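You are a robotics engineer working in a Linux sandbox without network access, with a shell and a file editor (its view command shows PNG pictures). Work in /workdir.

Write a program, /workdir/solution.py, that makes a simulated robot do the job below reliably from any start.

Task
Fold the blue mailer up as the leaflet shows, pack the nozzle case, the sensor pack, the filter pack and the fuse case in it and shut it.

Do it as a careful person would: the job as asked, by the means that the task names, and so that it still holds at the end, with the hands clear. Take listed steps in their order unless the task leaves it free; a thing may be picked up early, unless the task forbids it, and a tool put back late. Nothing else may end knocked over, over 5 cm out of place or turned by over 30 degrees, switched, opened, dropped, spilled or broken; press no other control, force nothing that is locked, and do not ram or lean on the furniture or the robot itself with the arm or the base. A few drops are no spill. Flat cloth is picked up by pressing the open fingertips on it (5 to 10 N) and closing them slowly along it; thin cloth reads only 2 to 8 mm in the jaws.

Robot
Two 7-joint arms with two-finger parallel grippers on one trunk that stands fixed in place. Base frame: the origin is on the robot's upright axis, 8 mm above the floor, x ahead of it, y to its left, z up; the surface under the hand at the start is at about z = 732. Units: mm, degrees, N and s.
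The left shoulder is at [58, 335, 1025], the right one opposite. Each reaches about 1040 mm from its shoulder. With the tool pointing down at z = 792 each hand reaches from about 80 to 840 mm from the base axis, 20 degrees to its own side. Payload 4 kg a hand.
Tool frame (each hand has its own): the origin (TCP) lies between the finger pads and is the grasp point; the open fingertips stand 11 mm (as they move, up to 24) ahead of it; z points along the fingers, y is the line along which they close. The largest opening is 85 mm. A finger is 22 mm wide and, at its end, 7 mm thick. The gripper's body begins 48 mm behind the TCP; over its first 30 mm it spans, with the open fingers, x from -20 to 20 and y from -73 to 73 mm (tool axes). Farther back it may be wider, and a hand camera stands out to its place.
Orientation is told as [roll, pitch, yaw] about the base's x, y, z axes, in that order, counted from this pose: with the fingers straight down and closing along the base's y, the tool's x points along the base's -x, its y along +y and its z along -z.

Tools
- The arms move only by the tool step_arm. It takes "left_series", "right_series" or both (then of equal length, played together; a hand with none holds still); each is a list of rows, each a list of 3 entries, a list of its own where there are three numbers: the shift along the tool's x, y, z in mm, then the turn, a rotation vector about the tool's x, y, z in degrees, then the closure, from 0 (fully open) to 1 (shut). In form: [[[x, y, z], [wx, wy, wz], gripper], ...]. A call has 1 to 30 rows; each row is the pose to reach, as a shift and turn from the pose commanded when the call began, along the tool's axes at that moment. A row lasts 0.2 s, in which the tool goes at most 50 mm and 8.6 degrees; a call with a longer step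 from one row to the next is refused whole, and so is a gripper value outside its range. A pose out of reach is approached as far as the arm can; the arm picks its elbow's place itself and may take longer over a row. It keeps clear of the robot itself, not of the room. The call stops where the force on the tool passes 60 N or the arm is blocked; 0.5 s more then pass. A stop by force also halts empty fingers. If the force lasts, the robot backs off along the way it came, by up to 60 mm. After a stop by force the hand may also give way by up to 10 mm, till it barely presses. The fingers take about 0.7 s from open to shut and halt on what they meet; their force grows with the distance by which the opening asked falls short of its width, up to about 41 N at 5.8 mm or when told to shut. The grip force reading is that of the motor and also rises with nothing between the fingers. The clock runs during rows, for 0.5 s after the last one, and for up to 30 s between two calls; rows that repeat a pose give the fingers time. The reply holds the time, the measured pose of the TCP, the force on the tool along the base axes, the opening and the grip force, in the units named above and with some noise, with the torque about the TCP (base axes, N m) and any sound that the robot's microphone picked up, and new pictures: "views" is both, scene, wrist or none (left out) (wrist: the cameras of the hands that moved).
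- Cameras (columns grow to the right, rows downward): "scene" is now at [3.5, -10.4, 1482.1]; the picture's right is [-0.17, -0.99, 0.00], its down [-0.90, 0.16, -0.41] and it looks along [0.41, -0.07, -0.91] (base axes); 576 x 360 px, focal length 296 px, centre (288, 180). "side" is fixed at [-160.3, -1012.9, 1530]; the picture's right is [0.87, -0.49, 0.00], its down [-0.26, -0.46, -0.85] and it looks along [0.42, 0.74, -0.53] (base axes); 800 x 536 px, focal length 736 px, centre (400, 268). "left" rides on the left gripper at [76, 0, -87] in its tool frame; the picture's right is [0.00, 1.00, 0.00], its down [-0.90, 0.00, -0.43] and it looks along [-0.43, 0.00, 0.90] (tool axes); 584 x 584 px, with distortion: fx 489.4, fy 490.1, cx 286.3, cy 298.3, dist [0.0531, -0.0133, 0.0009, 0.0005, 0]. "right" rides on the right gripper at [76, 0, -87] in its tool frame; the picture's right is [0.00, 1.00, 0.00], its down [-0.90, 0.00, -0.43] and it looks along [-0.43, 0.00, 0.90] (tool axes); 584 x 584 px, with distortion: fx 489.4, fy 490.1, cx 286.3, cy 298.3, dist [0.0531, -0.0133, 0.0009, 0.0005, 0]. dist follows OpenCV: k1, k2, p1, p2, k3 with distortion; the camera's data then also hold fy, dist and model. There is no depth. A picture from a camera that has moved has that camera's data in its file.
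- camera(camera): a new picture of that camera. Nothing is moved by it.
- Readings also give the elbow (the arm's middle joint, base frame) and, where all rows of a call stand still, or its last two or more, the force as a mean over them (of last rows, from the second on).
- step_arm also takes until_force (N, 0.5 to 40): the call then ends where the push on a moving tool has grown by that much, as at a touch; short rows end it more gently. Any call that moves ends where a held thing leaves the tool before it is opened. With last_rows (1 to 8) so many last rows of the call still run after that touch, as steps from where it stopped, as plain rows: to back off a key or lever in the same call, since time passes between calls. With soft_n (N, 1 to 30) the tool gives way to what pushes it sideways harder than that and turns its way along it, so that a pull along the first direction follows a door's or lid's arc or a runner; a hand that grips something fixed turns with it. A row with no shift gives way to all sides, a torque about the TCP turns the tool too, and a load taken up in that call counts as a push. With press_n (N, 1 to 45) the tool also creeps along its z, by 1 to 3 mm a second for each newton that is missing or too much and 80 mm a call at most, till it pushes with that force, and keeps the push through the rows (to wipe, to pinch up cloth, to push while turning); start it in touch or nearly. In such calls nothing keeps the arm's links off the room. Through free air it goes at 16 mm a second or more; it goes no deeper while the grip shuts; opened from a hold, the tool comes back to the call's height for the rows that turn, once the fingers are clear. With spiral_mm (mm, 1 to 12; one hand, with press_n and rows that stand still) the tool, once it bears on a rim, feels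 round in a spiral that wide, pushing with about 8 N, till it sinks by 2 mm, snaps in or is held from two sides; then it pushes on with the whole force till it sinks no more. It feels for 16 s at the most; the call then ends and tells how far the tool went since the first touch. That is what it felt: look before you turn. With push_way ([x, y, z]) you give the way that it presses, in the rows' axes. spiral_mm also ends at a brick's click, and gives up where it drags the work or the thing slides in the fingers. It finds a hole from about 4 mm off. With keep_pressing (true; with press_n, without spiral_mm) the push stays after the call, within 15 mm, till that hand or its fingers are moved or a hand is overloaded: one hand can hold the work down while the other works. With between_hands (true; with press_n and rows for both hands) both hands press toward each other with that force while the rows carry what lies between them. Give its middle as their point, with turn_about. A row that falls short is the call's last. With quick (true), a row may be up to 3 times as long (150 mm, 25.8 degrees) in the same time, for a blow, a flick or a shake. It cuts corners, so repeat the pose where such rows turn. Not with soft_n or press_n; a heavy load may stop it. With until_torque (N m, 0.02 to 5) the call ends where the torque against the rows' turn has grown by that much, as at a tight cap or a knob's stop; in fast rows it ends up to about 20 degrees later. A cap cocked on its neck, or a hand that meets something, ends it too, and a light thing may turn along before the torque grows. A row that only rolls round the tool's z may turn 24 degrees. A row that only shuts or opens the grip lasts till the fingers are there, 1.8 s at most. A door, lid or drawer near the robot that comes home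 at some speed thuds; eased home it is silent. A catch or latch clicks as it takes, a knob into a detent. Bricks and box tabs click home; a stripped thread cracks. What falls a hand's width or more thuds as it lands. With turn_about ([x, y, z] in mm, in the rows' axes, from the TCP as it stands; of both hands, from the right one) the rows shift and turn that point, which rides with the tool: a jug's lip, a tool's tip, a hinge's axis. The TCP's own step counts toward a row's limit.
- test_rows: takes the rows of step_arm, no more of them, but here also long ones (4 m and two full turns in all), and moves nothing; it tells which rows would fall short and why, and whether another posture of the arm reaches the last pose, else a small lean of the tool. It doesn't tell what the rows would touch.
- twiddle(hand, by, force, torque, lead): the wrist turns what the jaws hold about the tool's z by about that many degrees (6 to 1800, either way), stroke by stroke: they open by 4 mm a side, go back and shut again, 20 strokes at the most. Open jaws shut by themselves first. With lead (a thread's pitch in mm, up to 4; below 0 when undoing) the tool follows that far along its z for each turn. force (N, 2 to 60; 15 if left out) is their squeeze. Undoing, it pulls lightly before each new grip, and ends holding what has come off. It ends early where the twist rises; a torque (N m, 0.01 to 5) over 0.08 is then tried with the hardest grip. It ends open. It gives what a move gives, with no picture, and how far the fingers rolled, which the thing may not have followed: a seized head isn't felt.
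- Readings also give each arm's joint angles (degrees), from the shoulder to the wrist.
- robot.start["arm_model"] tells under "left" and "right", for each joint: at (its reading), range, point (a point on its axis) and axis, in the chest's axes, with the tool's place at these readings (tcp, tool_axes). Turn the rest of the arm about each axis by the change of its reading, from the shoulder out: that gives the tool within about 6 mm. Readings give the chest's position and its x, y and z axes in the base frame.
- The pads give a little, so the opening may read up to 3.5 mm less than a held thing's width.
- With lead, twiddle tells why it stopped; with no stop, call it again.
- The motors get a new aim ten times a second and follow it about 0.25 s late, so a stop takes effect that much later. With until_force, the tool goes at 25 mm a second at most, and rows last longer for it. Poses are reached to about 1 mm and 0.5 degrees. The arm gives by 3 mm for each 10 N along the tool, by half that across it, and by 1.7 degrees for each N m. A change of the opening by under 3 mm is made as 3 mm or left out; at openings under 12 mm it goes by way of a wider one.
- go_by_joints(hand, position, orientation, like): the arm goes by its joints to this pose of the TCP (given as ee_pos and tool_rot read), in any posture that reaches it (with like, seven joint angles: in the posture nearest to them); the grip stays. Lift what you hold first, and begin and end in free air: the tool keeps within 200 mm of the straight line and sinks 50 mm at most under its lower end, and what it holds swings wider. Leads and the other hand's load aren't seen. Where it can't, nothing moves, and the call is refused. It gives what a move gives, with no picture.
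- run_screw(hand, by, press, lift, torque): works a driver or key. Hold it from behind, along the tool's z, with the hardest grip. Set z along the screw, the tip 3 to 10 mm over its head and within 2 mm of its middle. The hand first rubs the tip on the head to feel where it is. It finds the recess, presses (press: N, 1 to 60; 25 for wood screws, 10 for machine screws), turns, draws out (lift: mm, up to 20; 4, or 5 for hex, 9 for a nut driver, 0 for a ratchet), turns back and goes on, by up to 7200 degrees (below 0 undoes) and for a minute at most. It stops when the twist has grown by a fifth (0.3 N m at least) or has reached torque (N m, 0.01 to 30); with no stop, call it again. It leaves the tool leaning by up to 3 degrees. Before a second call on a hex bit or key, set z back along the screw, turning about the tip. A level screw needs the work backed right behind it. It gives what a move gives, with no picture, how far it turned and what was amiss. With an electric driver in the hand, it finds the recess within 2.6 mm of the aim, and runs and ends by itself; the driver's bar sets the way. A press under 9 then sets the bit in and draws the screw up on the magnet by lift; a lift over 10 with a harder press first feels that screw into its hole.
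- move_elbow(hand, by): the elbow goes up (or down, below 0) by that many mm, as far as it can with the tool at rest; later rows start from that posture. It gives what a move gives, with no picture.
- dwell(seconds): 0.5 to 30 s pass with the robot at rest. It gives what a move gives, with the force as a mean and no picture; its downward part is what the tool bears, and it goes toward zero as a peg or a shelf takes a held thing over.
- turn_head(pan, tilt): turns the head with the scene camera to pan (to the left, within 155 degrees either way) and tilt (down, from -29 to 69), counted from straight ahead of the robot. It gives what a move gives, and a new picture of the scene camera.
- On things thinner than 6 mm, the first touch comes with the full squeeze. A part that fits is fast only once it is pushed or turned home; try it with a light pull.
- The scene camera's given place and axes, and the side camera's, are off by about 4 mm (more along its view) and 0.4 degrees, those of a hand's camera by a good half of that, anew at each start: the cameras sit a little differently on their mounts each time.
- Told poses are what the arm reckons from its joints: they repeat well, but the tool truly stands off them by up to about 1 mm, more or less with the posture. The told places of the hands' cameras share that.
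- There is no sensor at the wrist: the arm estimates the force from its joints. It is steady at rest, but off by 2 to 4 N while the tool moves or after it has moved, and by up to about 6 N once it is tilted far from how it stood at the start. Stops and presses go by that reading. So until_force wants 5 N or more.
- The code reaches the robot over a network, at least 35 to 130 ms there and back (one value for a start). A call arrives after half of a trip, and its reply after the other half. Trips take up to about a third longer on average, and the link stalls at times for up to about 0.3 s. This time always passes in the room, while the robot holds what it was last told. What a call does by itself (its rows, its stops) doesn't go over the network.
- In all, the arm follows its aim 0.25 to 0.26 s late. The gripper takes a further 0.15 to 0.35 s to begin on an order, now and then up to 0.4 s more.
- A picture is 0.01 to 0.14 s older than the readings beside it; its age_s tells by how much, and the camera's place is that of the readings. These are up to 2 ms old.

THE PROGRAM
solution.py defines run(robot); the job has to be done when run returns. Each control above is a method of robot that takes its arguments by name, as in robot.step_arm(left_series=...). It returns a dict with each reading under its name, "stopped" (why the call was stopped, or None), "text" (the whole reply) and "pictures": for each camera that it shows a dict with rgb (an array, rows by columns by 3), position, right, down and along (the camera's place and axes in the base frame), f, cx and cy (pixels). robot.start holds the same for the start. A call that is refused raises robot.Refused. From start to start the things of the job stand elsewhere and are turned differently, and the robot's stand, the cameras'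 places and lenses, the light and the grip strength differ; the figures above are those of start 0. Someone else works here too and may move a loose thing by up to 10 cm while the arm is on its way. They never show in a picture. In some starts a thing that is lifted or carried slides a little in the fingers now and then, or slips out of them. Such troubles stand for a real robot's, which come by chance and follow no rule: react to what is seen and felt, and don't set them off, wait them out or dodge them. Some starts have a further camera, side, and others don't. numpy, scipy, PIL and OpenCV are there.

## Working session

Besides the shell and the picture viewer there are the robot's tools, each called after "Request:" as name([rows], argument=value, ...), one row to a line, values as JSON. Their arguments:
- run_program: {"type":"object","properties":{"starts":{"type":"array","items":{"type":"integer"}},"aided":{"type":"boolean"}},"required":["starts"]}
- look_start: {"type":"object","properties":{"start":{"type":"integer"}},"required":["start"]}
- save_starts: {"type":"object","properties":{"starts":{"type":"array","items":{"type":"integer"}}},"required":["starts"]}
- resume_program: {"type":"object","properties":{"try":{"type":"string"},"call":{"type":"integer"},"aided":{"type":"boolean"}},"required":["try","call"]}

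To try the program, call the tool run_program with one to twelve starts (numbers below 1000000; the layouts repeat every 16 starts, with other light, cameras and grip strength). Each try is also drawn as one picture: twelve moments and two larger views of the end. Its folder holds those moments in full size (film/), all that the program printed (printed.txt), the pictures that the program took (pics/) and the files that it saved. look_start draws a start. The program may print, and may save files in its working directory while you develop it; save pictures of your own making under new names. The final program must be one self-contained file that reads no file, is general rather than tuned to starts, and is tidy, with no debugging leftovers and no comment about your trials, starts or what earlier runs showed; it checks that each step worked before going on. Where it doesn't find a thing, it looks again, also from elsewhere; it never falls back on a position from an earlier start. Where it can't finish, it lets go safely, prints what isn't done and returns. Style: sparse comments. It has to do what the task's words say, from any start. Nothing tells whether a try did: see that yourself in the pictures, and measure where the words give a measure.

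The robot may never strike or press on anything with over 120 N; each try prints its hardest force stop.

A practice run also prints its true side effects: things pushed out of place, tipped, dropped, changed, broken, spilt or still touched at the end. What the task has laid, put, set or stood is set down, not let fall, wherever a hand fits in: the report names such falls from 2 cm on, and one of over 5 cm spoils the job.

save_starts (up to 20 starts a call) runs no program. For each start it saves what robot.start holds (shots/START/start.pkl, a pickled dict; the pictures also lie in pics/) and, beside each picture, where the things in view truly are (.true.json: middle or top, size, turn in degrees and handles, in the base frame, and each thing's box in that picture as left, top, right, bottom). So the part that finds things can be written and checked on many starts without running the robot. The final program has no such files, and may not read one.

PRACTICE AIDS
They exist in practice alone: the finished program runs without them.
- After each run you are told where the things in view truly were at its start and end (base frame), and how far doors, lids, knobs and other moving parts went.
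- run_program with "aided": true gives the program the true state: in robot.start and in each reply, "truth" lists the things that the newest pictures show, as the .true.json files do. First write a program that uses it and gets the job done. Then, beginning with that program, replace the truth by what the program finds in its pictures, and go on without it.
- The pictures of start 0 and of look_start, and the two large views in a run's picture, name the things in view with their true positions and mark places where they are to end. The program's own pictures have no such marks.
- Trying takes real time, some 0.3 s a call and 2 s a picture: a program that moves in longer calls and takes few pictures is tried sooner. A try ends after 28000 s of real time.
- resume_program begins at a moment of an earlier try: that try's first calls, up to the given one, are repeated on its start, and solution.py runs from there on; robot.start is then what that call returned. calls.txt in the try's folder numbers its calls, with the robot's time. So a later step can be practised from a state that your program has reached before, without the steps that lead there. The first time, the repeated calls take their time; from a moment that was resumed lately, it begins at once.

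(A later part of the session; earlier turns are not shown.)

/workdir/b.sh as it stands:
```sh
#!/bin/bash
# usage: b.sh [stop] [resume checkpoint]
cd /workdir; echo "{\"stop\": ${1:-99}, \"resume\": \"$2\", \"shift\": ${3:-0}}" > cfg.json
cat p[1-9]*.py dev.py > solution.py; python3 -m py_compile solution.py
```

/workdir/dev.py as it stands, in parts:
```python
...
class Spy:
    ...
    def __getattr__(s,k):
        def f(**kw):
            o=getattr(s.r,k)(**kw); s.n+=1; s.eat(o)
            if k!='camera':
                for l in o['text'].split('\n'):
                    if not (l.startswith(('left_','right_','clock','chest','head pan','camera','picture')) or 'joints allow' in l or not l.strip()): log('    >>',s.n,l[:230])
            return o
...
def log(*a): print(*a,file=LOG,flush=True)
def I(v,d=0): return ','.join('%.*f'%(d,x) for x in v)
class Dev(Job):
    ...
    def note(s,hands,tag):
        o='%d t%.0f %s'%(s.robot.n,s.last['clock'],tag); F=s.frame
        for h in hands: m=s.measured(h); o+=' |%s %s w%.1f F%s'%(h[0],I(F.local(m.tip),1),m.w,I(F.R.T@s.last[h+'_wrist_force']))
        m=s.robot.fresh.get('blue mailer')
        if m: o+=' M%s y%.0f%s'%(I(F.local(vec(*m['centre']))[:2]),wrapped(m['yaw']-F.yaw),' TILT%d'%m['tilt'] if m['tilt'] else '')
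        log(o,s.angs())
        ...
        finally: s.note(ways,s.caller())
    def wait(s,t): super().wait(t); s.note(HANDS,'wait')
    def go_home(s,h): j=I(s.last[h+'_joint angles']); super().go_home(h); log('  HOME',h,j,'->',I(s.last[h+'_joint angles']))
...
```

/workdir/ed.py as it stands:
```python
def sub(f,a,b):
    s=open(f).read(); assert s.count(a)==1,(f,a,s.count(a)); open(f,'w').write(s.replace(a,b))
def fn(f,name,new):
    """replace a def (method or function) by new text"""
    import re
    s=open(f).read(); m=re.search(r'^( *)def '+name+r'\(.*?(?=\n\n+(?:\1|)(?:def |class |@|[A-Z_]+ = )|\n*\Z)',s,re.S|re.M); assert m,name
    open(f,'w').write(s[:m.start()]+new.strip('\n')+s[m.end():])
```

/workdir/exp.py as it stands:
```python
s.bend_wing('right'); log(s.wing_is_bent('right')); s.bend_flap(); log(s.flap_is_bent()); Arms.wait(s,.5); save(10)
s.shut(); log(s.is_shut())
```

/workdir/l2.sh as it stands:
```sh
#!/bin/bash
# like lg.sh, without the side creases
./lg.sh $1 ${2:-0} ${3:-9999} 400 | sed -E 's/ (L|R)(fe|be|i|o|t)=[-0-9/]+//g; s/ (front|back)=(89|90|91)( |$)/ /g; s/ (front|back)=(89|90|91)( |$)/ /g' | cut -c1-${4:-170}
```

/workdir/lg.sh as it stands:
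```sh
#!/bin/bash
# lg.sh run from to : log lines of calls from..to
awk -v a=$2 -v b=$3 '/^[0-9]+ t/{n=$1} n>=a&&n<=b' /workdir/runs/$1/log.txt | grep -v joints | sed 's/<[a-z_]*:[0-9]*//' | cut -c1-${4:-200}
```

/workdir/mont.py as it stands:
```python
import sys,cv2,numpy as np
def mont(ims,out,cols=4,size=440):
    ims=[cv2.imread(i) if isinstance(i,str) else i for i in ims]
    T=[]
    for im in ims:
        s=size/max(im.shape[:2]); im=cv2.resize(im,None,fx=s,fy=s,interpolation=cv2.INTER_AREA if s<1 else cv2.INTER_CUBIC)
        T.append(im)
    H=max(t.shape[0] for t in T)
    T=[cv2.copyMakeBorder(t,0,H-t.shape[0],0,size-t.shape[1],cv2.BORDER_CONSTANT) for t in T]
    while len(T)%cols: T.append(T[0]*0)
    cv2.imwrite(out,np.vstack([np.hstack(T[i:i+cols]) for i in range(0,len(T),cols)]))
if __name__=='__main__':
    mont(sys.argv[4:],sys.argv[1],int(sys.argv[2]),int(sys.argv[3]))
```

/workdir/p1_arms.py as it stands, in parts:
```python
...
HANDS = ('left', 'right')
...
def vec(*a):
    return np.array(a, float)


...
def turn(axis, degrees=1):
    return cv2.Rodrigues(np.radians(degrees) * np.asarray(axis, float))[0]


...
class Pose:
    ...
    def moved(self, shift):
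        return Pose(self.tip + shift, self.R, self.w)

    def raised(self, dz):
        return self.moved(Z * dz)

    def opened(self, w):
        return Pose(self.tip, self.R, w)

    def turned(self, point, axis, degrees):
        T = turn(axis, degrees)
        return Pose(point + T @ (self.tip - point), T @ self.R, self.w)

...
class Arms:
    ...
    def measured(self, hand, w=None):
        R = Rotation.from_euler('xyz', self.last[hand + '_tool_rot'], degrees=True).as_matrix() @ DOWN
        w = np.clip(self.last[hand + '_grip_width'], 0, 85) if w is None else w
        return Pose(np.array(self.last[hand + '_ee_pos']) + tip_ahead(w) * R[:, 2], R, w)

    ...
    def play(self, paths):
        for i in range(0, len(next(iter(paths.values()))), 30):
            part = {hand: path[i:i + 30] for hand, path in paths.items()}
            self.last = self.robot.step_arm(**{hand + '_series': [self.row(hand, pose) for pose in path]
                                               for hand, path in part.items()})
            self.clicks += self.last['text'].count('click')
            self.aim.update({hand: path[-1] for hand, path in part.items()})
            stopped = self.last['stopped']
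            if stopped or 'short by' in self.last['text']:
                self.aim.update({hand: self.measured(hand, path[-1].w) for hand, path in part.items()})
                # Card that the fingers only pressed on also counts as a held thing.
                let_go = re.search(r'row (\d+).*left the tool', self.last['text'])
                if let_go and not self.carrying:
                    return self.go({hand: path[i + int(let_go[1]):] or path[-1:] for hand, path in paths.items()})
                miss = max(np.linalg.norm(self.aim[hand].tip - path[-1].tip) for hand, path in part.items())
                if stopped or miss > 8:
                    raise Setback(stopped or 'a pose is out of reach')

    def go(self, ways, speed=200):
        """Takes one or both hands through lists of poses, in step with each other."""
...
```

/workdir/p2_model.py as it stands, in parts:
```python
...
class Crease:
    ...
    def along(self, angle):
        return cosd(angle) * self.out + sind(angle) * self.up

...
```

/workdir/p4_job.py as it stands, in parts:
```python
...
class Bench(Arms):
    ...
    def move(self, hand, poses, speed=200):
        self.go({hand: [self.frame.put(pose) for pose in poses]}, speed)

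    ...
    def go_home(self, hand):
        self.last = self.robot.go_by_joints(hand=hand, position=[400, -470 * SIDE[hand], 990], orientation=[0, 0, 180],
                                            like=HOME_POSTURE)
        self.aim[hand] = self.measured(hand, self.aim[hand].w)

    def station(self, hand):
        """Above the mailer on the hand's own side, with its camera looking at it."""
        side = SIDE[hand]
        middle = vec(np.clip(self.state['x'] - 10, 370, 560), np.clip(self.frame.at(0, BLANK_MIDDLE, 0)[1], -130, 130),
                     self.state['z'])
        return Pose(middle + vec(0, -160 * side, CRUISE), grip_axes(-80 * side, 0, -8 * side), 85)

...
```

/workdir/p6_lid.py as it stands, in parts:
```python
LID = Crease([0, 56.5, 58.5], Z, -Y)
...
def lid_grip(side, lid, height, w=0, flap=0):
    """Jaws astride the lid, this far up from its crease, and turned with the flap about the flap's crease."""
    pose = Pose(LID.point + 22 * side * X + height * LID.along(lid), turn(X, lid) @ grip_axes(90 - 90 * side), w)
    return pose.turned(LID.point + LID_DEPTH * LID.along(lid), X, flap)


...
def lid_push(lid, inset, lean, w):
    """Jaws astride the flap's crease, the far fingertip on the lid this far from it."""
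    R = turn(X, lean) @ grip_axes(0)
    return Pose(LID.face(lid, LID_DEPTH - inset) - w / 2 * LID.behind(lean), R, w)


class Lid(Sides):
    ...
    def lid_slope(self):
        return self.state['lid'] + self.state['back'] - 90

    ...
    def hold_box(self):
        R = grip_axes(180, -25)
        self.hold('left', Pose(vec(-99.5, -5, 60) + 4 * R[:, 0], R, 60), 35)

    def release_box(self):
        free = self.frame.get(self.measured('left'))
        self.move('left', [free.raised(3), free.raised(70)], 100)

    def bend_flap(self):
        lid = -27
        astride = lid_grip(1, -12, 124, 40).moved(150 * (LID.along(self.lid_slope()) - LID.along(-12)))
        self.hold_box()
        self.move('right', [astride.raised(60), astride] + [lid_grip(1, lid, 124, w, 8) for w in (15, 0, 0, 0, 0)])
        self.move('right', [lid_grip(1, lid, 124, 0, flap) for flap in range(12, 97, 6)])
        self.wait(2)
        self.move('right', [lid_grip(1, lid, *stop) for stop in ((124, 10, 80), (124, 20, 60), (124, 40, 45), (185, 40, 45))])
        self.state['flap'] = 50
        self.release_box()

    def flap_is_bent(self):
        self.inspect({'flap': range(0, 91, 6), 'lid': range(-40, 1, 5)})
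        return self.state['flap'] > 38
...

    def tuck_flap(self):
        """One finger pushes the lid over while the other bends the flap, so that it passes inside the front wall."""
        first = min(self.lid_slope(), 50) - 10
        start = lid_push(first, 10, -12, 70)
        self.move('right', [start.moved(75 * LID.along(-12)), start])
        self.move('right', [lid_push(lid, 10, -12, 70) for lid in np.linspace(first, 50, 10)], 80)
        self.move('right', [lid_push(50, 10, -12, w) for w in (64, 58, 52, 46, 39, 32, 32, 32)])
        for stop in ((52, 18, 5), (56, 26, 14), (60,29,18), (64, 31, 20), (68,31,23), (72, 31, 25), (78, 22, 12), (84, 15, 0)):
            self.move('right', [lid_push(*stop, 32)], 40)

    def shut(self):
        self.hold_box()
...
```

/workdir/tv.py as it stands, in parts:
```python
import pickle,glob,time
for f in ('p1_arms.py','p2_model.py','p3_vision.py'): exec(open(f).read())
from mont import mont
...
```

Request:
resume_program(try="058_start3", call=274, aided=true)

```text
start 3: the program ran to its end; ended at 538 s after 67 calls; force stops 0; side effects: none; picture: runs/060_start3/film.png
truly, at the start (base frame, mm): blue mailer middle [442.0, 14.0, 738.0], turned -126.0 degrees; nozzle case middle [497.0, 453.0, 744.0], turned 24.0 degrees; blue mailer inside top [445.0, 11.0, 739.0], turned -126.0 degrees; sensor pack middle [363.0, 446.0, 745.0], turned 120.0 degrees; filter pack middle [439.0, -247.0, 744.0], turned 44.0 degrees; fuse case middle [536.0, -302.0, 744.0], turned -31.0 degrees; blue mailer lid middle [579.0, -84.0, 738.0], turned to -0.0 degrees (shut 90.0, open 0.0); blue mailer back wall middle [511.0, -36.0, 738.0], turned to -0.0 degrees (shut 90.0, open 0.0); blue mailer right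 lid wing middle [517.0, -173.0, 738.0], turned to 0.0 degrees (shut 90.0, open 0.0); blue mailer right back ear middle [441.0, -132.0, 738.0], turned to 0.0 degrees (shut 90.0, open 0.0); blue mailer tuck flap middle [644.0, -131.0, 738.0], turned to -0.0 degrees (shut 90.0, open 0.0); blue mailer left lid wing middle [643.0, 3.0, 738.0], turned to 0.0 degrees (shut 90.0, open 0.0); blue mailer right outer wall middle [368.0, -90.0, 738.0], turned to -0.0 degrees (shut 90.0, open 0.0); blue mailer left back ear middle [580.0, 62.0, 738.0], turned to 0.0 degrees (shut 90.0, open 0.0); blue mailer right wall top middle [350.0, -116.0, 738.0], turned to 0.0 degrees (shut 90.0, open 0.0); blue mailer right inner wall middle [331.0, -141.0, 738.0], turned to 0.0 degrees (shut 90.0, open 0.0)
truly, at the end (base frame, mm): blue mailer middle [420.0, -6.0, 738.0], turned -90.0 degrees; nozzle case middle [497.0, 453.0, 744.0], turned 24.0 degrees; blue mailer inside top [424.0, -6.0, 739.0], turned -90.0 degrees; sensor pack middle [363.0, 446.0, 745.0], turned 120.0 degrees; filter pack middle [420.0, -316.0, 744.0], turned 44.0 degrees; fuse case middle [536.0, -302.0, 744.0], turned -31.0 degrees; blue mailer right lid wing middle [418.0, -93.0, 811.0], turned to 87.9 degrees (shut 90.0, open 0.0); blue mailer right wall top middle [421.0, -101.0, 795.0], turned to 92.9 degrees (shut 90.0, open 0.0); blue mailer left lid wing middle [418.0, 81.0, 811.0], turned to 90.0 degrees (shut 90.0, open 0.0); blue mailer tuck flap middle [362.0, -6.0, 855.0], turned to 44.8 degrees (shut 90.0, open 0.0); blue mailer left wall top middle [420.0, 90.0, 795.0], turned to 91.7 degrees (shut 90.0, open 0.0); blue mailer lid middle [431.0, -5.0, 827.0], turned to 52.8 degrees (shut 90.0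, open 0.0); blue mailer right outer wall middle [421.0, -104.0, 766.0], turned to 89.5 degrees (shut 90.0, open 0.0); blue mailer right inner wall middle [421.0, -97.0, 766.0], turned to 86.4 degrees (shut 90.0, open 0.0); blue mailer left outer wall middle [420.0, 93.0, 766.0], turned to 89.5 degrees (shut 90.0, open 0.0); blue mailer left inner wall middle [420.0, 86.0, 766.0], turned to 87.6 degrees (shut 90.0, open 0.0)
truly, parts that move: blue mailer lid turns from 90 (shut) to 0 (open) degrees: -0 at the start, -27.4 to 86.9 on the way, 52.8 at the end; blue mailer back wall turns from 90 (shut) to 0 (open) degrees: -0 at the start, -0 to 91.3 on the way, 91.3 at the end; blue mailer right lid wing turns from 90 (shut) to 0 (open) degrees: 0 at the start, 0 to 157.1 on the way, 87.9 at the end; blue mailer right back ear turns from 90 (shut) to 0 (open) degrees: 0 at the start, 0 to 89.5 on the way, 89.5 at the end; blue mailer tuck flap turns from 90 (shut) to 0 (open) degrees: -0 at the start, -0 to 101.4 on the way, 44.8 at the end; blue mailer left lid wing turns from 90 (shut) to 0 (open) degrees: 0 at the start, 0 to 90.1 on the way, 90 at the end; blue mailer right outer wall turns from 90 (shut) to 0 (open) degrees: -0 at the start, -0 to 89.5 on the way, 89.5 at the end; blue mailer left back ear turns from 90 (shut) to 0 (open) degrees: 0 at the start, 0 to 90.9 on the way, 89.5 at the end
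```

```bash
cd /workdir && ./l2.sh $(ls runs | tail -1) 0 9999 150
```

```text
275 t438 bend_wing:5 |r 202.9,117.8,205.3 w0.0 F1,0,-2 M1,0 y0 Lw=90 lid=-27 flap=1
276 t441 approach:2 |l -22.1,129.4,226.2 w55.5 F-0,-1,1 M1,0 y0 Lw=90 lid=-27 flap=1
278 t444 bend_wing:7 |l -21.5,91.0,152.1 w4.0 F-1,0,3 M1,-5 y0 Lw=90 lid=-24 flap=11
  LOOK 281 428.4,-4.3,735.6 -88.5 err 0.7,1.6,1.0 -0.5 mis 0.012,0.183,0.020 front=92/90 back=90/91 lid=-23/-24 flap=5/11 Lw=97/90 0.5s
282 t446 bend_wing:12 |r 112.9,105.1,107.3 w0.0 F1,1,-1 M1,2 y-1 Lw=90 lid=-24 flap=10
283 t449 bend_wing:13 |r 59.9,59.2,126.5 w0.0 F2,-1,1 M-1,3 y-2 Lw=90 lid=-24 Rw=157 flap=10
284 t452 wait |l -22.1,98.0,152.2 w4.0 F-2,2,5 |r 60.1,59.3,126.5 w0.0 F1,-1,1 M-1,3 y-2 Lw=90 lid=-24 Rw=157 flap=10
285 t454 bend_wing:15 |r 190.4,60.4,226.2 w0.0 F1,-0,-2 M-1,3 y-2 Lw=90 lid=-23 Rw=88 flap=10
286 t457 bend_wing:17 |l -20.6,129.1,226.7 w54.9 F0,1,-0 M-0,1 y-1 Lw=90 lid=-26 Rw=88 flap=1
287 t460 stand_by:2 |l -161.8,-6.7,230.0 w85.0 F-1,-0,0 |r 159.5,-13.0,230.2 w85.0 F-1,1,0 M-0,1 y-1 Lw=90 Rw=88 flap=1
  LOOK 290 428.1,-3.7,735.6 -88.8 err 0.3,0.9,1.0 -0.2 mis 0.003,0.054,0.004 front=93/90 back=91/91 lid=-26/-26 flap=6/1 Lw=97/90 Rw=91/88 0.3s
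True
291 t462 approach:2 |l -102.5,-5.4,139.8 w60.5 F-1,1,-1 M0,1 y-0 Lw=90 lid=-26 Rw=88 flap=1
293 t463 press:2 |l -101.8,-6.2,64.0 w60.5 F-0,0,-0 M0,1 y-0 Lw=90 lid=-26 Rw=88
294 t465 press:6 |l -101.5,-5.3,57.3 w62.9 F-2,-2,27 M0,1 y-0 Lw=90 lid=-26 Rw=88
295 t466 press:6 |l -101.0,-5.4,57.1 w63.9 F-3,-3,31 M0,1 y-0 Lw=90 lid=-26 Rw=88
  LOOK 298 427.4,-4.2,735.6 -88.7 err -0.2,1.6,1.0 -0.3 mis 0.006,0.025,0.004 front=93/90 back=91/91 lid=-26/-26 flap=6/1 Lw=97/90 Rw=91/88 0.3s
299 t471 bend_flap:4 |r 23.2,111.8,168.5 w3.1 F-1,-0,-1 M-0,2 y-0 Lw=90 lid=-27 Rw=88 flap=7
    >> 300 the right forearm leant on something, up to 49 N
    >> 300 hardest press of base, trunk or arm so far: 48 N
300 t478 bend_flap:5 |r 18.0,93.1,162.6 w2.8 F-6,-2,2 M-1,3 y-0 Lw=90 lid=-26 Rw=88 flap=95
    >> 301 hardest press of base, trunk or arm so far: 48 N
301 t481 wait |l -101.9,-4.1,56.8 w63.9 F-2,-3,31 |r 18.5,93.1,162.6 w2.8 F-5,-2,2 M-1,3 y-0 Lw=90 lid=-26 Rw=88 flap=94
    >> 302 hardest press of base, trunk or arm so far: 48 N
302 t484 bend_flap:7 |r 23.6,83.9,227.9 w40.3 F1,-1,0 M-1,3 y-0 Lw=90 lid=-25 flap=51
    >> 303 hardest press of base, trunk or arm so far: 48 N
303 t485 release_box:2 |l -101.4,-5.0,127.8 w63.9 F-2,-1,-1 M-0,2 y-0 Lw=90 lid=-25 Rw=88 flap=51
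    >> 304 hardest press of base, trunk or arm so far: 48 N
304 t487 stand_by:2 |l -161.3,-7.0,231.3 w85.0 F-0,-0,-0 |r 159.2,-12.5,229.8 w85.0 F0,1,0 M-0,2 y-0 Lw=90 Rw=88 flap=51
    >> 305 hardest press of base, trunk or arm so far: 48 N
305 t490 stand_by:5 |r 409.3,-18.9,250.4 w85.0 F1,-1,0 M-0,2 y-0 Lw=90 lid=-25 flap=51
    >> 306 hardest press of base, trunk or arm so far: 48 N
  HOME right 27,19,62,103,-24,74,-38 -> -45,14,-28,103,7,65,15
    >> 307 hardest press of base, trunk or arm so far: 48 N
307 t498 stand_by:7 |r 160.3,-14.0,229.4 w85.0 F-1,-0,-0 M-0,2 y-0 Lw=90 Rw=88 flap=51
  LOOK 310 429.0,-3.7,735.6 -88.2 err 0.3,0.0,1.0 -0.8 mis 0.005,0.011,0.003 front=92/90 back=91/91 lid=-26/-25 flap=55/51 Lw=97/90 Rw=91/88 0.4s
True
    >> 311 hardest press of base, trunk or arm so far: 48 N
== SAVED 10 call 311
    >> 312 hardest press of base, trunk or arm so far: 48 N
312 t501 approach:2 |l -102.3,-6.1,139.5 w60.5 F-1,-2,0 M0,0 y-1 Lw=90 lid=-25 Rw=88 flap=51
    >> 314 hardest press of base, trunk or arm so far: 48 N
314 t502 press:2 |l -101.9,-6.1,64.1 w60.5 F-1,-0,0 M0,0 y-1 Lw=90 lid=-25 Rw=88
    >> 315 hardest press of base, trunk or arm so far: 48 N
315 t504 press:6 |l -101.3,-5.2,57.3 w62.9 F-3,-3,25 M0,0 y-1 Lw=90 lid=-25 Rw=88
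    >> 316 hardest press of base, trunk or arm so far: 48 N
316 t506 press:6 |l -101.2,-5.0,56.8 w65.1 F-4,-3,35 M0,0 y-1 Lw=90 lid=-25 Rw=88
  LOOK 319 428.3,-4.1,735.6 -88.0 err -0.1,0.7,1.0 -1.0 mis 0.007,0.043,0.004 front=93/90 back=91/91 lid=-26/-25 flap=55/51 Lw=97/90 Rw=91/88 0.2s
    >> 320 hardest press of base, trunk or arm so far: 48 N
320 t510 tuck_flap:4 |r 0.7,80.4,144.6 w69.1 F1,0,1 M-0,2 y-1 Lw=90 lid=-25 Rw=88 flap=51
    >> 321 hardest press of base, trunk or arm so far: 48 N
321 t514 tuck_flap:5 |r 0.6,-52.4,129.4 w70.1 F0,2,0 M-0,2 y-1 Lw=90 lid=48 Rw=88 flap=51
    >> 322 hardest press of base, trunk or arm so far: 48 N
322 t516 tuck_flap:6 |r 1.2,-34.5,125.5 w32.5 F0,1,1 M-0,2 y-1 Lw=90 lid=49 Rw=88 flap=51
    >> 323 hardest press of base, trunk or arm so far: 48 N
323 t517 tuck_flap:8 |r 1.1,-30.9,114.4 w33.2 F1,-3,1 M-0,2 y-1 Lw=90 lid=52 Rw=88 flap=75
    >> 324 hardest press of base, trunk or arm so far: 48 N
324 t518 tuck_flap:8 |r 1.1,-29.1,102.2 w33.5 F1,-4,4 M-0,2 y-1 Lw=90 lid=58 Rw=88 flap=94
    >> 325 hardest press of base, trunk or arm so far: 48 N
325 t519 tuck_flap:8 |r 0.8,-29.6,94.6 w33.5 F1,-4,3 M-0,2 y-1 Lw=90 lid=63 Rw=88 flap=99
    >> 326 hardest press of base, trunk or arm so far: 48 N
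326 t520 tuck_flap:8 |r 0.5,-30.3,90.5 w33.5 F2,-6,7 M-0,2 y-1 Lw=90 lid=65 Rw=88 flap=99
    >> 327 hardest press of base, trunk or arm so far: 48 N
327 t521 tuck_flap:8 |r 0.2,-30.8,88.6 w35.6 F3,-6,14 M-0,2 y-1 Lw=90 lid=65 Rw=88 flap=100
    >> 328 hardest press of base, trunk or arm so far: 48 N
328 t522 tuck_flap:8 |r 0.1,-31.1,88.3 w36.0 F5,-4,24 M-0,2 y-1 Lw=90 lid=64 Rw=88 flap=101
    >> 329 hardest press of base, trunk or arm so far: 48 N
    >> 329 stopped in row 2 (right hand): the held thing left the tool; the commanded pose is now the measured one
    >> 330 hardest press of base, trunk or arm so far: 48 N
    >> 330 stopped in row 1 (right hand): the held thing left the tool; the commanded pose is now the measured one
    >> 331 hardest press of base, trunk or arm so far: 48 N
331 t526 play:13 |r -0.6,-44.6,74.8 w31.3 F-0,-1,1 M0,3 y-1 Lw=90 lid=77 Rw=88 flap=59
331 t526 play:13 |r -0.6,-44.6,74.8 w31.3 F-0,-1,1 M0,3 y-1 Lw=90 lid=77 Rw=88 flap=59
331 t526 tuck_flap:8 |r -0.6,-44.6,74.8 w31.3 F-0,-1,1 M0,3 y-1 Lw=90 lid=77 Rw=88 flap=59
    >> 332 hardest press of base, trunk or arm so far: 48 N
332 t527 tuck_flap:8 |r 0.0,-52.6,69.6 w31.3 F1,1,2 M1,-3 y-2 Lw=90 lid=82 Rw=89 flap=56
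    >> 333 hardest press of base, trunk or arm so far: 48 N
333 t528 press:2 |r -0.4,-53.2,64.8 w31.3 F1,1,6 M1,-3 y-2 Lw=90 lid=86 Rw=89 flap=50
    >> 334 hardest press of base, trunk or arm so far: 48 N
334 t529 press:6 |r -0.2,-48.8,61.1 w33.5 F2,4,15 M1,-3 y-2 Lw=90 lid=87 Rw=89 flap=39
    >> 335 hardest press of base, trunk or arm so far: 48 N
335 t533 wait |l -101.1,-3.1,57.8 w60.1 F-0,-0,-2 |r -0.1,-49.4,60.6 w34.7 F2,4,14 M1,-3 y-2 Lw=90 lid=87 Rw=89 flap=38
    >> 336 hardest press of base, trunk or arm so far: 48 N
336 t534 shut:6 |r 0.6,-54.4,159.2 w31.9 F-1,0,-1 M2,-8 y-2 Lw=90 lid=53 flap=45
    >> 337 hardest press of base, trunk or arm so far: 48 N
337 t536 release_box:2 |l -101.5,-1.8,145.2 w60.1 F-1,-1,-0 M2,-8 y-2 Lw=90 lid=53 Rw=88 flap=45
    >> 338 hardest press of base, trunk or arm so far: 48 N
338 t538 stand_by:2 |l -164.6,-1.7,246.8 w84.9 F0,0,-1 |r 158.0,-16.2,229.4 w85.0 F1,-0,-2 M2,-8 y-2 Lw=90 lid=53 Rw=88 flap=45
  LOOK 341 419.6,-5.6,735.6 -89.3 err 0.4,0.4,1.0 -0.7 mis 0.007,0.002,0.002 front=94/91 back=91/91 lid=52/53 flap=45/45 Lw=97/90 Rw=91/88 0.5s
False
```

```bash
cd /workdir && grep -l "leant" runs/*/log.txt runs/*/printed.txt; ls runs/060_start3/film; sed -i "s/or 'joints allow' in l/or 'joints allow' in l or 'hardest press' in l/" dev.py; python3 mont.py v/a.png 3 520 $(ls runs/060_start3/film/* | sed -n 4,6p)
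```

```text
runs/060_start3/log.txt
00_434s.png
01_441s.png
02_444s.png
03_460s.png
04_462s.png
05_466s.png
06_498s.png
07_501s.png
08_506s.png
09_533s.png
10_538s.png
11_538s.png
```

View /workdir/v/a.png

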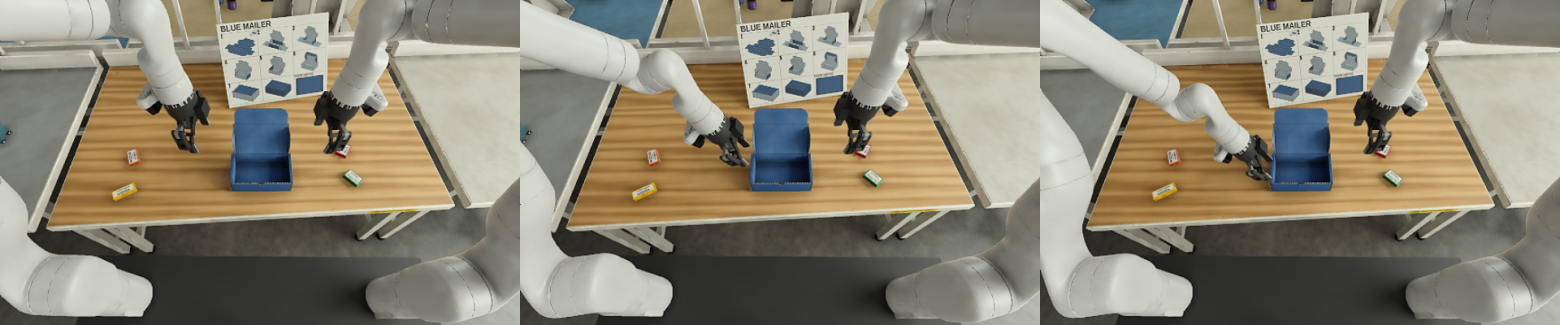

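```bash
cd /workdir && python3 - <<'E'
from ed import *
fn('p6_lid.py','bend_flap','''
    def bend_flap(self):
        """Turns the flap in the jaws; the lid goes back meanwhile, which keeps the wrist off the trunk."""
        astride = lid_grip(1, -12, 124, 40).moved(150 * (LID.along(self.lid_slope()) - LID.along(-12)))
        self.hold_box()
        self.move('right', [astride.raised(60), astride] + [lid_grip(1, -27, 124, w, 8) for w in (15, 0, 0, 0, 0)])
        self.move('right', [lid_grip(1, -25 - flap / 4, 124, 0, flap) for flap in range(12, 97, 6)])
        self.wait(2)
        release = [(-46, 124, 10, 80), (-40, 124, 20, 60), (-30, 124, 40, 45), (-27, 185, 40, 45)]
        self.move('right', [lid_grip(1, *stop) for stop in release])
        self.state['flap'] = 50
        self.release_box()
''')
fn('p6_lid.py','tuck_flap','''
    def tuck_flap(self):
        """One finger pushes the lid over while the other bends the flap, so that it passes inside the front wall."""
        first = min(self.lid_slope(), 50) - 10
        start = lid_push(first, 10, -12, 70)
        self.move('right', [start.moved(75 * LID.along(-12)), start])
        self.move('right', [lid_push(lid, 10, -12, 70) for lid in np.linspace(first, 50, 10)], 80)
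        self.move('right', [lid_push(50, 10, -12, w) for w in (64, 58, 52, 47, 42, 42, 42)])
        for stop in ((51, 22, 4), (53, 37, 12), (57,46,17), (62, 47, 19), (66,47,21), (72, 43, 22), (78, 26, 12), (84, 15, 0)):
            self.move('right', [lid_push(*stop, 42)], 40)
''')
sub('dev.py',"def wait(s,t): super().wait(t); s.note(HANDS,'wait')","def wait(s,t): super().wait(t); s.note(HANDS,'wait'); log('  joints',*[I(s.last[h+'_joint angles'])+' e'+I(s.last[h+'_elbow']) for h in HANDS])")
E
./b.sh 10 runs/058_start3/cp8.pkl
```

```text
(no output)
```

Request:
resume_program(try="058_start3", call=274, aided=true)

```text
start 3: the program ran to its end; ended at 528 s after 66 calls; force stops 0; side effects: none; picture: runs/061_start3/film.png
truly, at the start (base frame, mm): blue mailer middle [442.0, 14.0, 738.0], turned -126.0 degrees; nozzle case middle [497.0, 453.0, 744.0], turned 24.0 degrees; blue mailer inside top [445.0, 11.0, 739.0], turned -126.0 degrees; sensor pack middle [363.0, 446.0, 745.0], turned 120.0 degrees; filter pack middle [439.0, -247.0, 744.0], turned 44.0 degrees; fuse case middle [536.0, -302.0, 744.0], turned -31.0 degrees; blue mailer lid middle [579.0, -84.0, 738.0], turned to -0.0 degrees (shut 90.0, open 0.0); blue mailer back wall middle [511.0, -36.0, 738.0], turned to -0.0 degrees (shut 90.0, open 0.0); blue mailer right lid wing middle [517.0, -173.0, 738.0], turned to 0.0 degrees (shut 90.0, open 0.0); blue mailer right back ear middle [441.0, -132.0, 738.0], turned to 0.0 degrees (shut 90.0, open 0.0); blue mailer tuck flap middle [644.0, -131.0, 738.0], turned to -0.0 degrees (shut 90.0, open 0.0); blue mailer left lid wing middle [643.0, 3.0, 738.0], turned to 0.0 degrees (shut 90.0, open 0.0); blue mailer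 right outer wall middle [368.0, -90.0, 738.0], turned to -0.0 degrees (shut 90.0, open 0.0); blue mailer left back ear middle [580.0, 62.0, 738.0], turned to 0.0 degrees (shut 90.0, open 0.0); blue mailer right wall top middle [350.0, -116.0, 738.0], turned to 0.0 degrees (shut 90.0, open 0.0); blue mailer right inner wall middle [331.0, -141.0, 738.0], turned to 0.0 degrees (shut 90.0, open 0.0)
truly, at the end (base frame, mm): blue mailer middle [418.0, -9.0, 738.0], turned -94.0 degrees; nozzle case middle [497.0, 453.0, 744.0], turned 24.0 degrees; blue mailer inside top [422.0, -9.0, 739.0], turned -94.0 degrees; sensor pack middle [363.0, 446.0, 745.0], turned 120.0 degrees; filter pack middle [420.0, -316.0, 744.0], turned 44.0 degrees; fuse case middle [536.0, -302.0, 744.0], turned -31.0 degrees; blue mailer right wall top middle [412.0, -104.0, 795.0], turned to 93.0 degrees (shut 90.0, open 0.0); blue mailer left wall top middle [424.0, 86.0, 795.0], turned to 91.7 degrees (shut 90.0, open 0.0); blue mailer right lid wing middle [413.0, -96.0, 772.0], turned to 88.9 degrees (shut 90.0, open 0.0); blue mailer right outer wall middle [412.0, -107.0, 766.0], turned to 89.5 degrees (shut 90.0, open 0.0); blue mailer right inner wall middle [413.0, -100.0, 766.0], turned to 86.3 degrees (shut 90.0, open 0.0); blue mailer left lid wing middle [425.0, 78.0, 772.0], turned to 90.1 degrees (shut 90.0, open 0.0); blue mailer left outer wall middle [425.0, 90.0, 766.0], turned to 89.5 degrees (shut 90.0, open 0.0); blue mailer left inner wall middle [424.0, 83.0, 766.0], turned to 87.5 degrees (shut 90.0, open 0.0); blue mailer lid middle [419.0, -9.0, 792.0], turned to 91.4 degrees (shut 90.0, open 0.0); blue mailer back wall middle [474.0, -12.0, 766.0], turned to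 90.9 degrees (shut 90.0, open 0.0)
truly, parts that move: blue mailer lid turns from 90 (shut) to 0 (open) degrees: -0 at the start, -47.3 to 91.5 on the way, 91.4 at the end; blue mailer back wall turns from 90 (shut) to 0 (open) degrees: -0 at the start, -0 to 91.1 on the way, 90.9 at the end; blue mailer right lid wing turns from 90 (shut) to 0 (open) degrees: 0 at the start, 0 to 156.2 on the way, 88.9 at the end; blue mailer right back ear turns from 90 (shut) to 0 (open) degrees: 0 at the start, 0 to 89.5 on the way, 89.5 at the end; blue mailer tuck flap turns from 90 (shut) to 0 (open) degrees: -0 at the start, -0 to 121.8 on the way, 88.1 at the end; blue mailer left lid wing turns from 90 (shut) to 0 (open) degrees: 0 at the start, 0 to 90.1 on the way, 90.1 at the end; blue mailer right outer wall turns from 90 (shut) to 0 (open) degrees: -0 at the start, -0 to 89.5 on the way, 89.5 at the end; blue mailer left back ear turns from 90 (shut) to 0 (open) degrees: 0 at the start, 0 to 90 on the way, 89.5 at the end
```

```bash
cd /workdir && R=$(ls runs | tail -1); ./l2.sh $R 299 9999 150 | grep -vE "press|approach|stand_by"; grep "joints.* e" runs/$R/log.txt
```

```text
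299 t470 bend_flap:4 |r 23.6,111.3,168.4 w3.1 F-2,-1,-1 M-0,1 y-0 Lw=90 lid=-27 Rw=87 flap=7
300 t474 bend_flap:5 |r 23.4,129.5,141.8 w2.8 F3,-2,4 M-0,1 y-0 Lw=90 lid=-47 Rw=87 flap=95
301 t477 wait |l -101.5,-4.9,56.8 w63.9 F-3,-4,34 |r 23.4,129.6,141.7 w2.8 F3,-2,4 M-0,1 y-0 Lw=90 lid=-47 Rw=87 flap=95
302 t479 bend_flap:8 |r 23.5,83.6,227.6 w40.0 F-0,-1,-0 M-0,1 y-0 Lw=90 lid=-34 flap=52
303 t480 release_box:2 |l -101.6,-6.6,127.6 w64.5 F-1,1,1 M-0,1 y-0 Lw=90 lid=-34 Rw=87 flap=52
  LOOK 307 426.6,-4.2,735.6 -88.7 err -0.2,0.4,1.0 -0.3 mis 0.005,0.014,0.005 front=92/90 back=90/89 lid=-34/-34 flap=54/52 Lw=97/90 Rw=91/87 0.4s
True
== SAVED 10 call 308
  LOOK 316 426.1,-4.3,735.6 -88.6 err -0.3,0.9,1.0 -0.4 mis 0.005,0.044,0.006 front=93/90 back=89/89 lid=-34/-34 flap=55/52 Lw=97/90 Rw=91/87 0.3s
317 t493 tuck_flap:4 |r 1.5,94.1,135.8 w70.4 F-1,1,-1 M-0,1 y-0 Lw=90 lid=-34 Rw=87 flap=52
318 t498 tuck_flap:5 |r 1.2,-50.9,130.7 w70.7 F1,1,0 M-0,1 y-0 Lw=90 lid=47 Rw=88 flap=51
319 t500 tuck_flap:6 |r 1.0,-37.8,128.6 w42.8 F1,-1,2 M-0,1 y-0 Lw=90 lid=47 Rw=88 flap=51
320 t501 tuck_flap:8 |r 1.5,-30.1,113.8 w43.1 F0,-1,2 M-0,1 y-0 Lw=90 lid=48 Rw=88 flap=76
321 t502 tuck_flap:8 |r 1.8,-21.6,99.6 w43.7 F0,-4,4 M-0,1 y-0 Lw=90 lid=53 Rw=88 flap=105
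322 t503 tuck_flap:8 |r 1.5,-16.7,89.5 w43.7 F0,-5,5 M-0,1 y-0 Lw=90 lid=60 Rw=88 flap=121
323 t504 tuck_flap:8 |r 1.5,-16.9,83.2 w42.8 F0,-3,4 M-0,1 y-0 Lw=90 lid=61 Rw=88 flap=122
324 t506 tuck_flap:8 |r 1.6,-18.5,79.0 w43.7 F1,-3,3 M-0,1 y-0 Lw=90 lid=64 Rw=88 flap=120
325 t507 tuck_flap:8 |r 1.6,-21.7,74.4 w44.3 F0,2,3 M-0,1 y-0 Lw=90 lid=66 Rw=88 flap=118
    >> 326 stopped in row 3 (right hand): the held thing left the tool; the commanded pose is now the measured one
327 t510 play:13 |r 0.8,-43.8,73.0 w41.2 F2,-0,2 M1,1 y-0 Lw=90 lid=76 Rw=88 flap=101
327 t510 tuck_flap:8 |r 0.8,-43.8,73.0 w41.2 F2,-0,2 M1,1 y-0 Lw=90 lid=76 Rw=88 flap=101
328 t511 tuck_flap:8 |r -0.1,-57.3,69.6 w41.2 F1,-0,1 M4,-7 y-5 Lw=90 lid=82 Rw=89 flap=97
333 t521 wait |l -101.5,-4.9,56.8 w61.1 F-1,0,1 |r -0.7,-50.6,54.6 w33.5 F1,1,13 M4,-7 y-5 Lw=90 lid=92 flap=88
    >> 334 stopped in row 3 (right hand): the held thing left the tool; the commanded pose is now the measured one
335 t524 play:13 |r -0.0,-55.3,158.9 w30.7 F0,-1,-1 M5,-8 y-5 Lw=90 lid=91 flap=88
335 t524 shut:6 |r -0.0,-55.3,158.9 w30.7 F0,-1,-1 M5,-8 y-5 Lw=90 lid=91 flap=88
336 t525 release_box:2 |l -101.6,-5.1,143.7 w60.8 F0,-2,1 M5,-8 y-5 Lw=90 lid=91 flap=88
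  LOOK 340 417.8,-8.5,735.6 -93.3 err 0.5,0.3,1.0 -0.7 mis 0.007,0.001,0.001 front=92/90 back=91/91 lid=90/91 flap=90/88 Lw=97/90 Rw=91/89 0.6s
True
  joints 22,50,-17,57,6,84,-127 e360,213,1295 8,34,-22,96,-2,46,-24 e294,-302,1374
  joints -8,39,-30,120,-20,19,-88 e319,371,1354 86,44,55,118,25,-2,-166 e88,-35,1324
  joints -8,39,-30,120,-20,19,-87 e318,372,1355 53,36,11,104,-9,40,-127 e214,-133,1363
```

```bash
cd /workdir && python3 - <<'E'
from ed import *
sub('p1_arms.py',"self.aim.update({hand: self.measured(hand, path[-1].w) for hand, path in part.items()})","self.aim.update({hand: self.measured(hand, self.aim[hand].w) for hand in (HANDS if stopped else part)})")
E
cat > exp.py <<'E'
def J(t): log('JJ',t,I(s.last['right_joint angles']),'e',I(s.last['right_elbow']))
s.go({'left':[s.aim['left'].moved(150*Y)]})
for x,sl,k,el in ((45,0,4,0),(55,30,4,0),(45,0,4,-120),(60,45,4,0)):
    s.go({'right':[s.aim['right'].raised(30),s.station('right').moved(vec(0,-250,30))]}); s.go_home('right'); s.go({'right':[s.station('right')]})
    def P(flap):
        p=lid_grip(1,-25-flap/k,124,0,flap).moved(vec(x-22,0,0)); return p.turned(p.tip,turn(X,-25-flap/k+flap)@Y,sl)
    try:
        s.move('right',[P(8).opened(50).raised(70),P(8).opened(50),P(8),P(8),P(8)])
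        if el: s.last=s.robot.move_elbow(hand='right',by=el)
        J((x,sl,k,el))
        for f in (40,70,96): s.move('right',[P(f)]); J(f)
        s.move('right',[P(60).opened(30),P(30).opened(50),P(30).opened(50).raised(80)])
    except Setback as e: log('JJ',e)
E
./b.sh 10 runs/058_start3/cp8.pkl
```

```text
(no output)
```

Request:
resume_program(try="058_start3", call=274)

```text
start 3: the program ran to its end; ended at 527 s after 34 calls; force stops 0; side effects: none; picture: runs/062_start3/film.png
truly, at the start (base frame, mm): blue mailer middle [442.0, 14.0, 738.0], turned -126.0 degrees; nozzle case middle [497.0, 453.0, 744.0], turned 24.0 degrees; blue mailer inside top [445.0, 11.0, 739.0], turned -126.0 degrees; sensor pack middle [363.0, 446.0, 745.0], turned 120.0 degrees; filter pack middle [439.0, -247.0, 744.0], turned 44.0 degrees; fuse case middle [536.0, -302.0, 744.0], turned -31.0 degrees; blue mailer lid middle [579.0, -84.0, 738.0], turned to -0.0 degrees (shut 90.0, open 0.0); blue mailer back wall middle [511.0, -36.0, 738.0], turned to -0.0 degrees (shut 90.0, open 0.0); blue mailer right lid wing middle [517.0, -173.0, 738.0], turned to 0.0 degrees (shut 90.0, open 0.0); blue mailer right back ear middle [441.0, -132.0, 738.0], turned to 0.0 degrees (shut 90.0, open 0.0); blue mailer tuck flap middle [644.0, -131.0, 738.0], turned to -0.0 degrees (shut 90.0, open 0.0); blue mailer left lid wing middle [643.0, 3.0, 738.0], turned to 0.0 degrees (shut 90.0, open 0.0); blue mailer right outer wall middle [368.0, -90.0, 738.0], turned to -0.0 degrees (shut 90.0, open 0.0); blue mailer left back ear middle [580.0, 62.0, 738.0], turned to 0.0 degrees (shut 90.0, open 0.0); blue mailer right wall top middle [350.0, -116.0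, 738.0], turned to 0.0 degrees (shut 90.0, open 0.0); blue mailer right inner wall middle [331.0, -141.0, 738.0], turned to 0.0 degrees (shut 90.0, open 0.0)
truly, at the end (base frame, mm): blue mailer middle [393.0, 7.0, 738.0], turned -96.0 degrees; nozzle case middle [497.0, 453.0, 744.0], turned 24.0 degrees; blue mailer inside top [397.0, 6.0, 739.0], turned -96.0 degrees; sensor pack middle [363.0, 446.0, 745.0], turned 120.0 degrees; filter pack middle [420.0, -316.0, 744.0], turned 44.0 degrees; fuse case middle [536.0, -302.0, 744.0], turned -31.0 degrees; blue mailer tuck flap middle [497.0, -4.0, 909.0], turned to 60.8 degrees (shut 90.0, open 0.0); blue mailer right lid wing middle [469.0, -110.0, 841.0], turned to -1.5 degrees (shut 90.0, open 0.0); blue mailer lid middle [479.0, -2.0, 841.0], turned to -33.6 degrees (shut 90.0, open 0.0); blue mailer left lid wing middle [471.0, 86.0, 853.0], turned to 90.0 degrees (shut 90.0, open 0.0); blue mailer right wall top middle [384.0, -88.0, 795.0], turned to 93.0 degrees (shut 90.0, open 0.0); blue mailer back wall middle [449.0, 1.0, 766.0], turned to 90.5 degrees (shut 90.0, open 0.0); blue mailer right back ear middle [415.0, -91.0, 765.0], turned to 89.5 degrees (shut 90.0, open 0.0); blue mailer left wall top middle [403.0, 101.0, 795.0], turned to 91.8 degrees (shut 90.0, open 0.0); blue mailer right inner wall middle [384.0, -84.0, 766.0], turned to 86.3 degrees (shut 90.0, open 0.0); blue mailer right outer wall middle [383.0, -91.0, 766.0], turned to 89.5 degrees (shut 90.0, open 0.0)
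truly, parts that move: blue mailer lid turns from 90 (shut) to 0 (open) degrees: -0 at the start, -41.8 to -0 on the way, -33.6 at the end; blue mailer back wall turns from 90 (shut) to 0 (open) degrees: -0 at the start, -0 to 90.8 on the way, 90.5 at the end; blue mailer right lid wing turns from 90 (shut) to 0 (open) degrees: 0 at the start, -1.7 to 0.1 on the way, -1.5 at the end; blue mailer right back ear turns from 90 (shut) to 0 (open) degrees: 0 at the start, 0 to 89.5 on the way, 89.5 at the end; blue mailer tuck flap turns from 90 (shut) to 0 (open) degrees: -0 at the start, -0 to 120.1 on the way, 60.8 at the end; blue mailer left lid wing turns from 90 (shut) to 0 (open) degrees: 0 at the start, 0 to 90.1 on the way, 90 at the end; blue mailer right outer wall turns from 90 (shut) to 0 (open) degrees: -0 at the start, -0 to 89.5 on the way, 89.5 at the end; blue mailer left back ear turns from 90 (shut) to 0 (open) degrees: 0 at the start, 0 to 89.5 on the way, 89.5 at the end
```

```bash
cd /workdir && R=$(ls runs | tail -1); grep -E "JJ|>>" runs/$R/log.txt
```

```text
JJ (45, 0, 4, 0) 20,57,-19,41,6,100,-122 e 394,-218,1254
JJ 40 22,39,-16,76,14,63,-130 e 304,-236,1354
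JJ 70 38,30,-0,102,34,31,-154 e 225,-205,1391
JJ 96 84,44,56,120,38,-5,-176 e 97,-37,1325
JJ (55, 30, 4, 0) -2,50,-26,68,-14,74,-106 e 379,-348,1299
JJ 40 -6,37,-30,93,-15,42,-94 e 311,-362,1361
JJ 70 -11,34,-38,115,-29,4,-68 e 286,-382,1376
JJ 96 -13,44,-46,131,-11,-36,-73 e 338,-403,1333
JJ (45, 0, 4, -120) 9,75,-93,41,67,115,-145 e 462,-280,1141
JJ 40 -1,63,-82,75,67,89,-162 e 432,-347,1221
JJ 70 15,35,-36,101,61,44,-175 e 291,-273,1372
JJ 96 85,44,57,119,37,-4,-176 e 95,-36,1324
JJ (60, 45, 4, 0) -13,52,-30,77,-26,67,-94 e 378,-407,1289
JJ 40 -20,44,-38,97,-30,40,-72 e 332,-435,1329
JJ 70 -33,52,-58,114,-35,5,-45 e 329,-514,1291
JJ 96 -38,70,-71,126,-18,-26,-35 e 363,-582,1173
```

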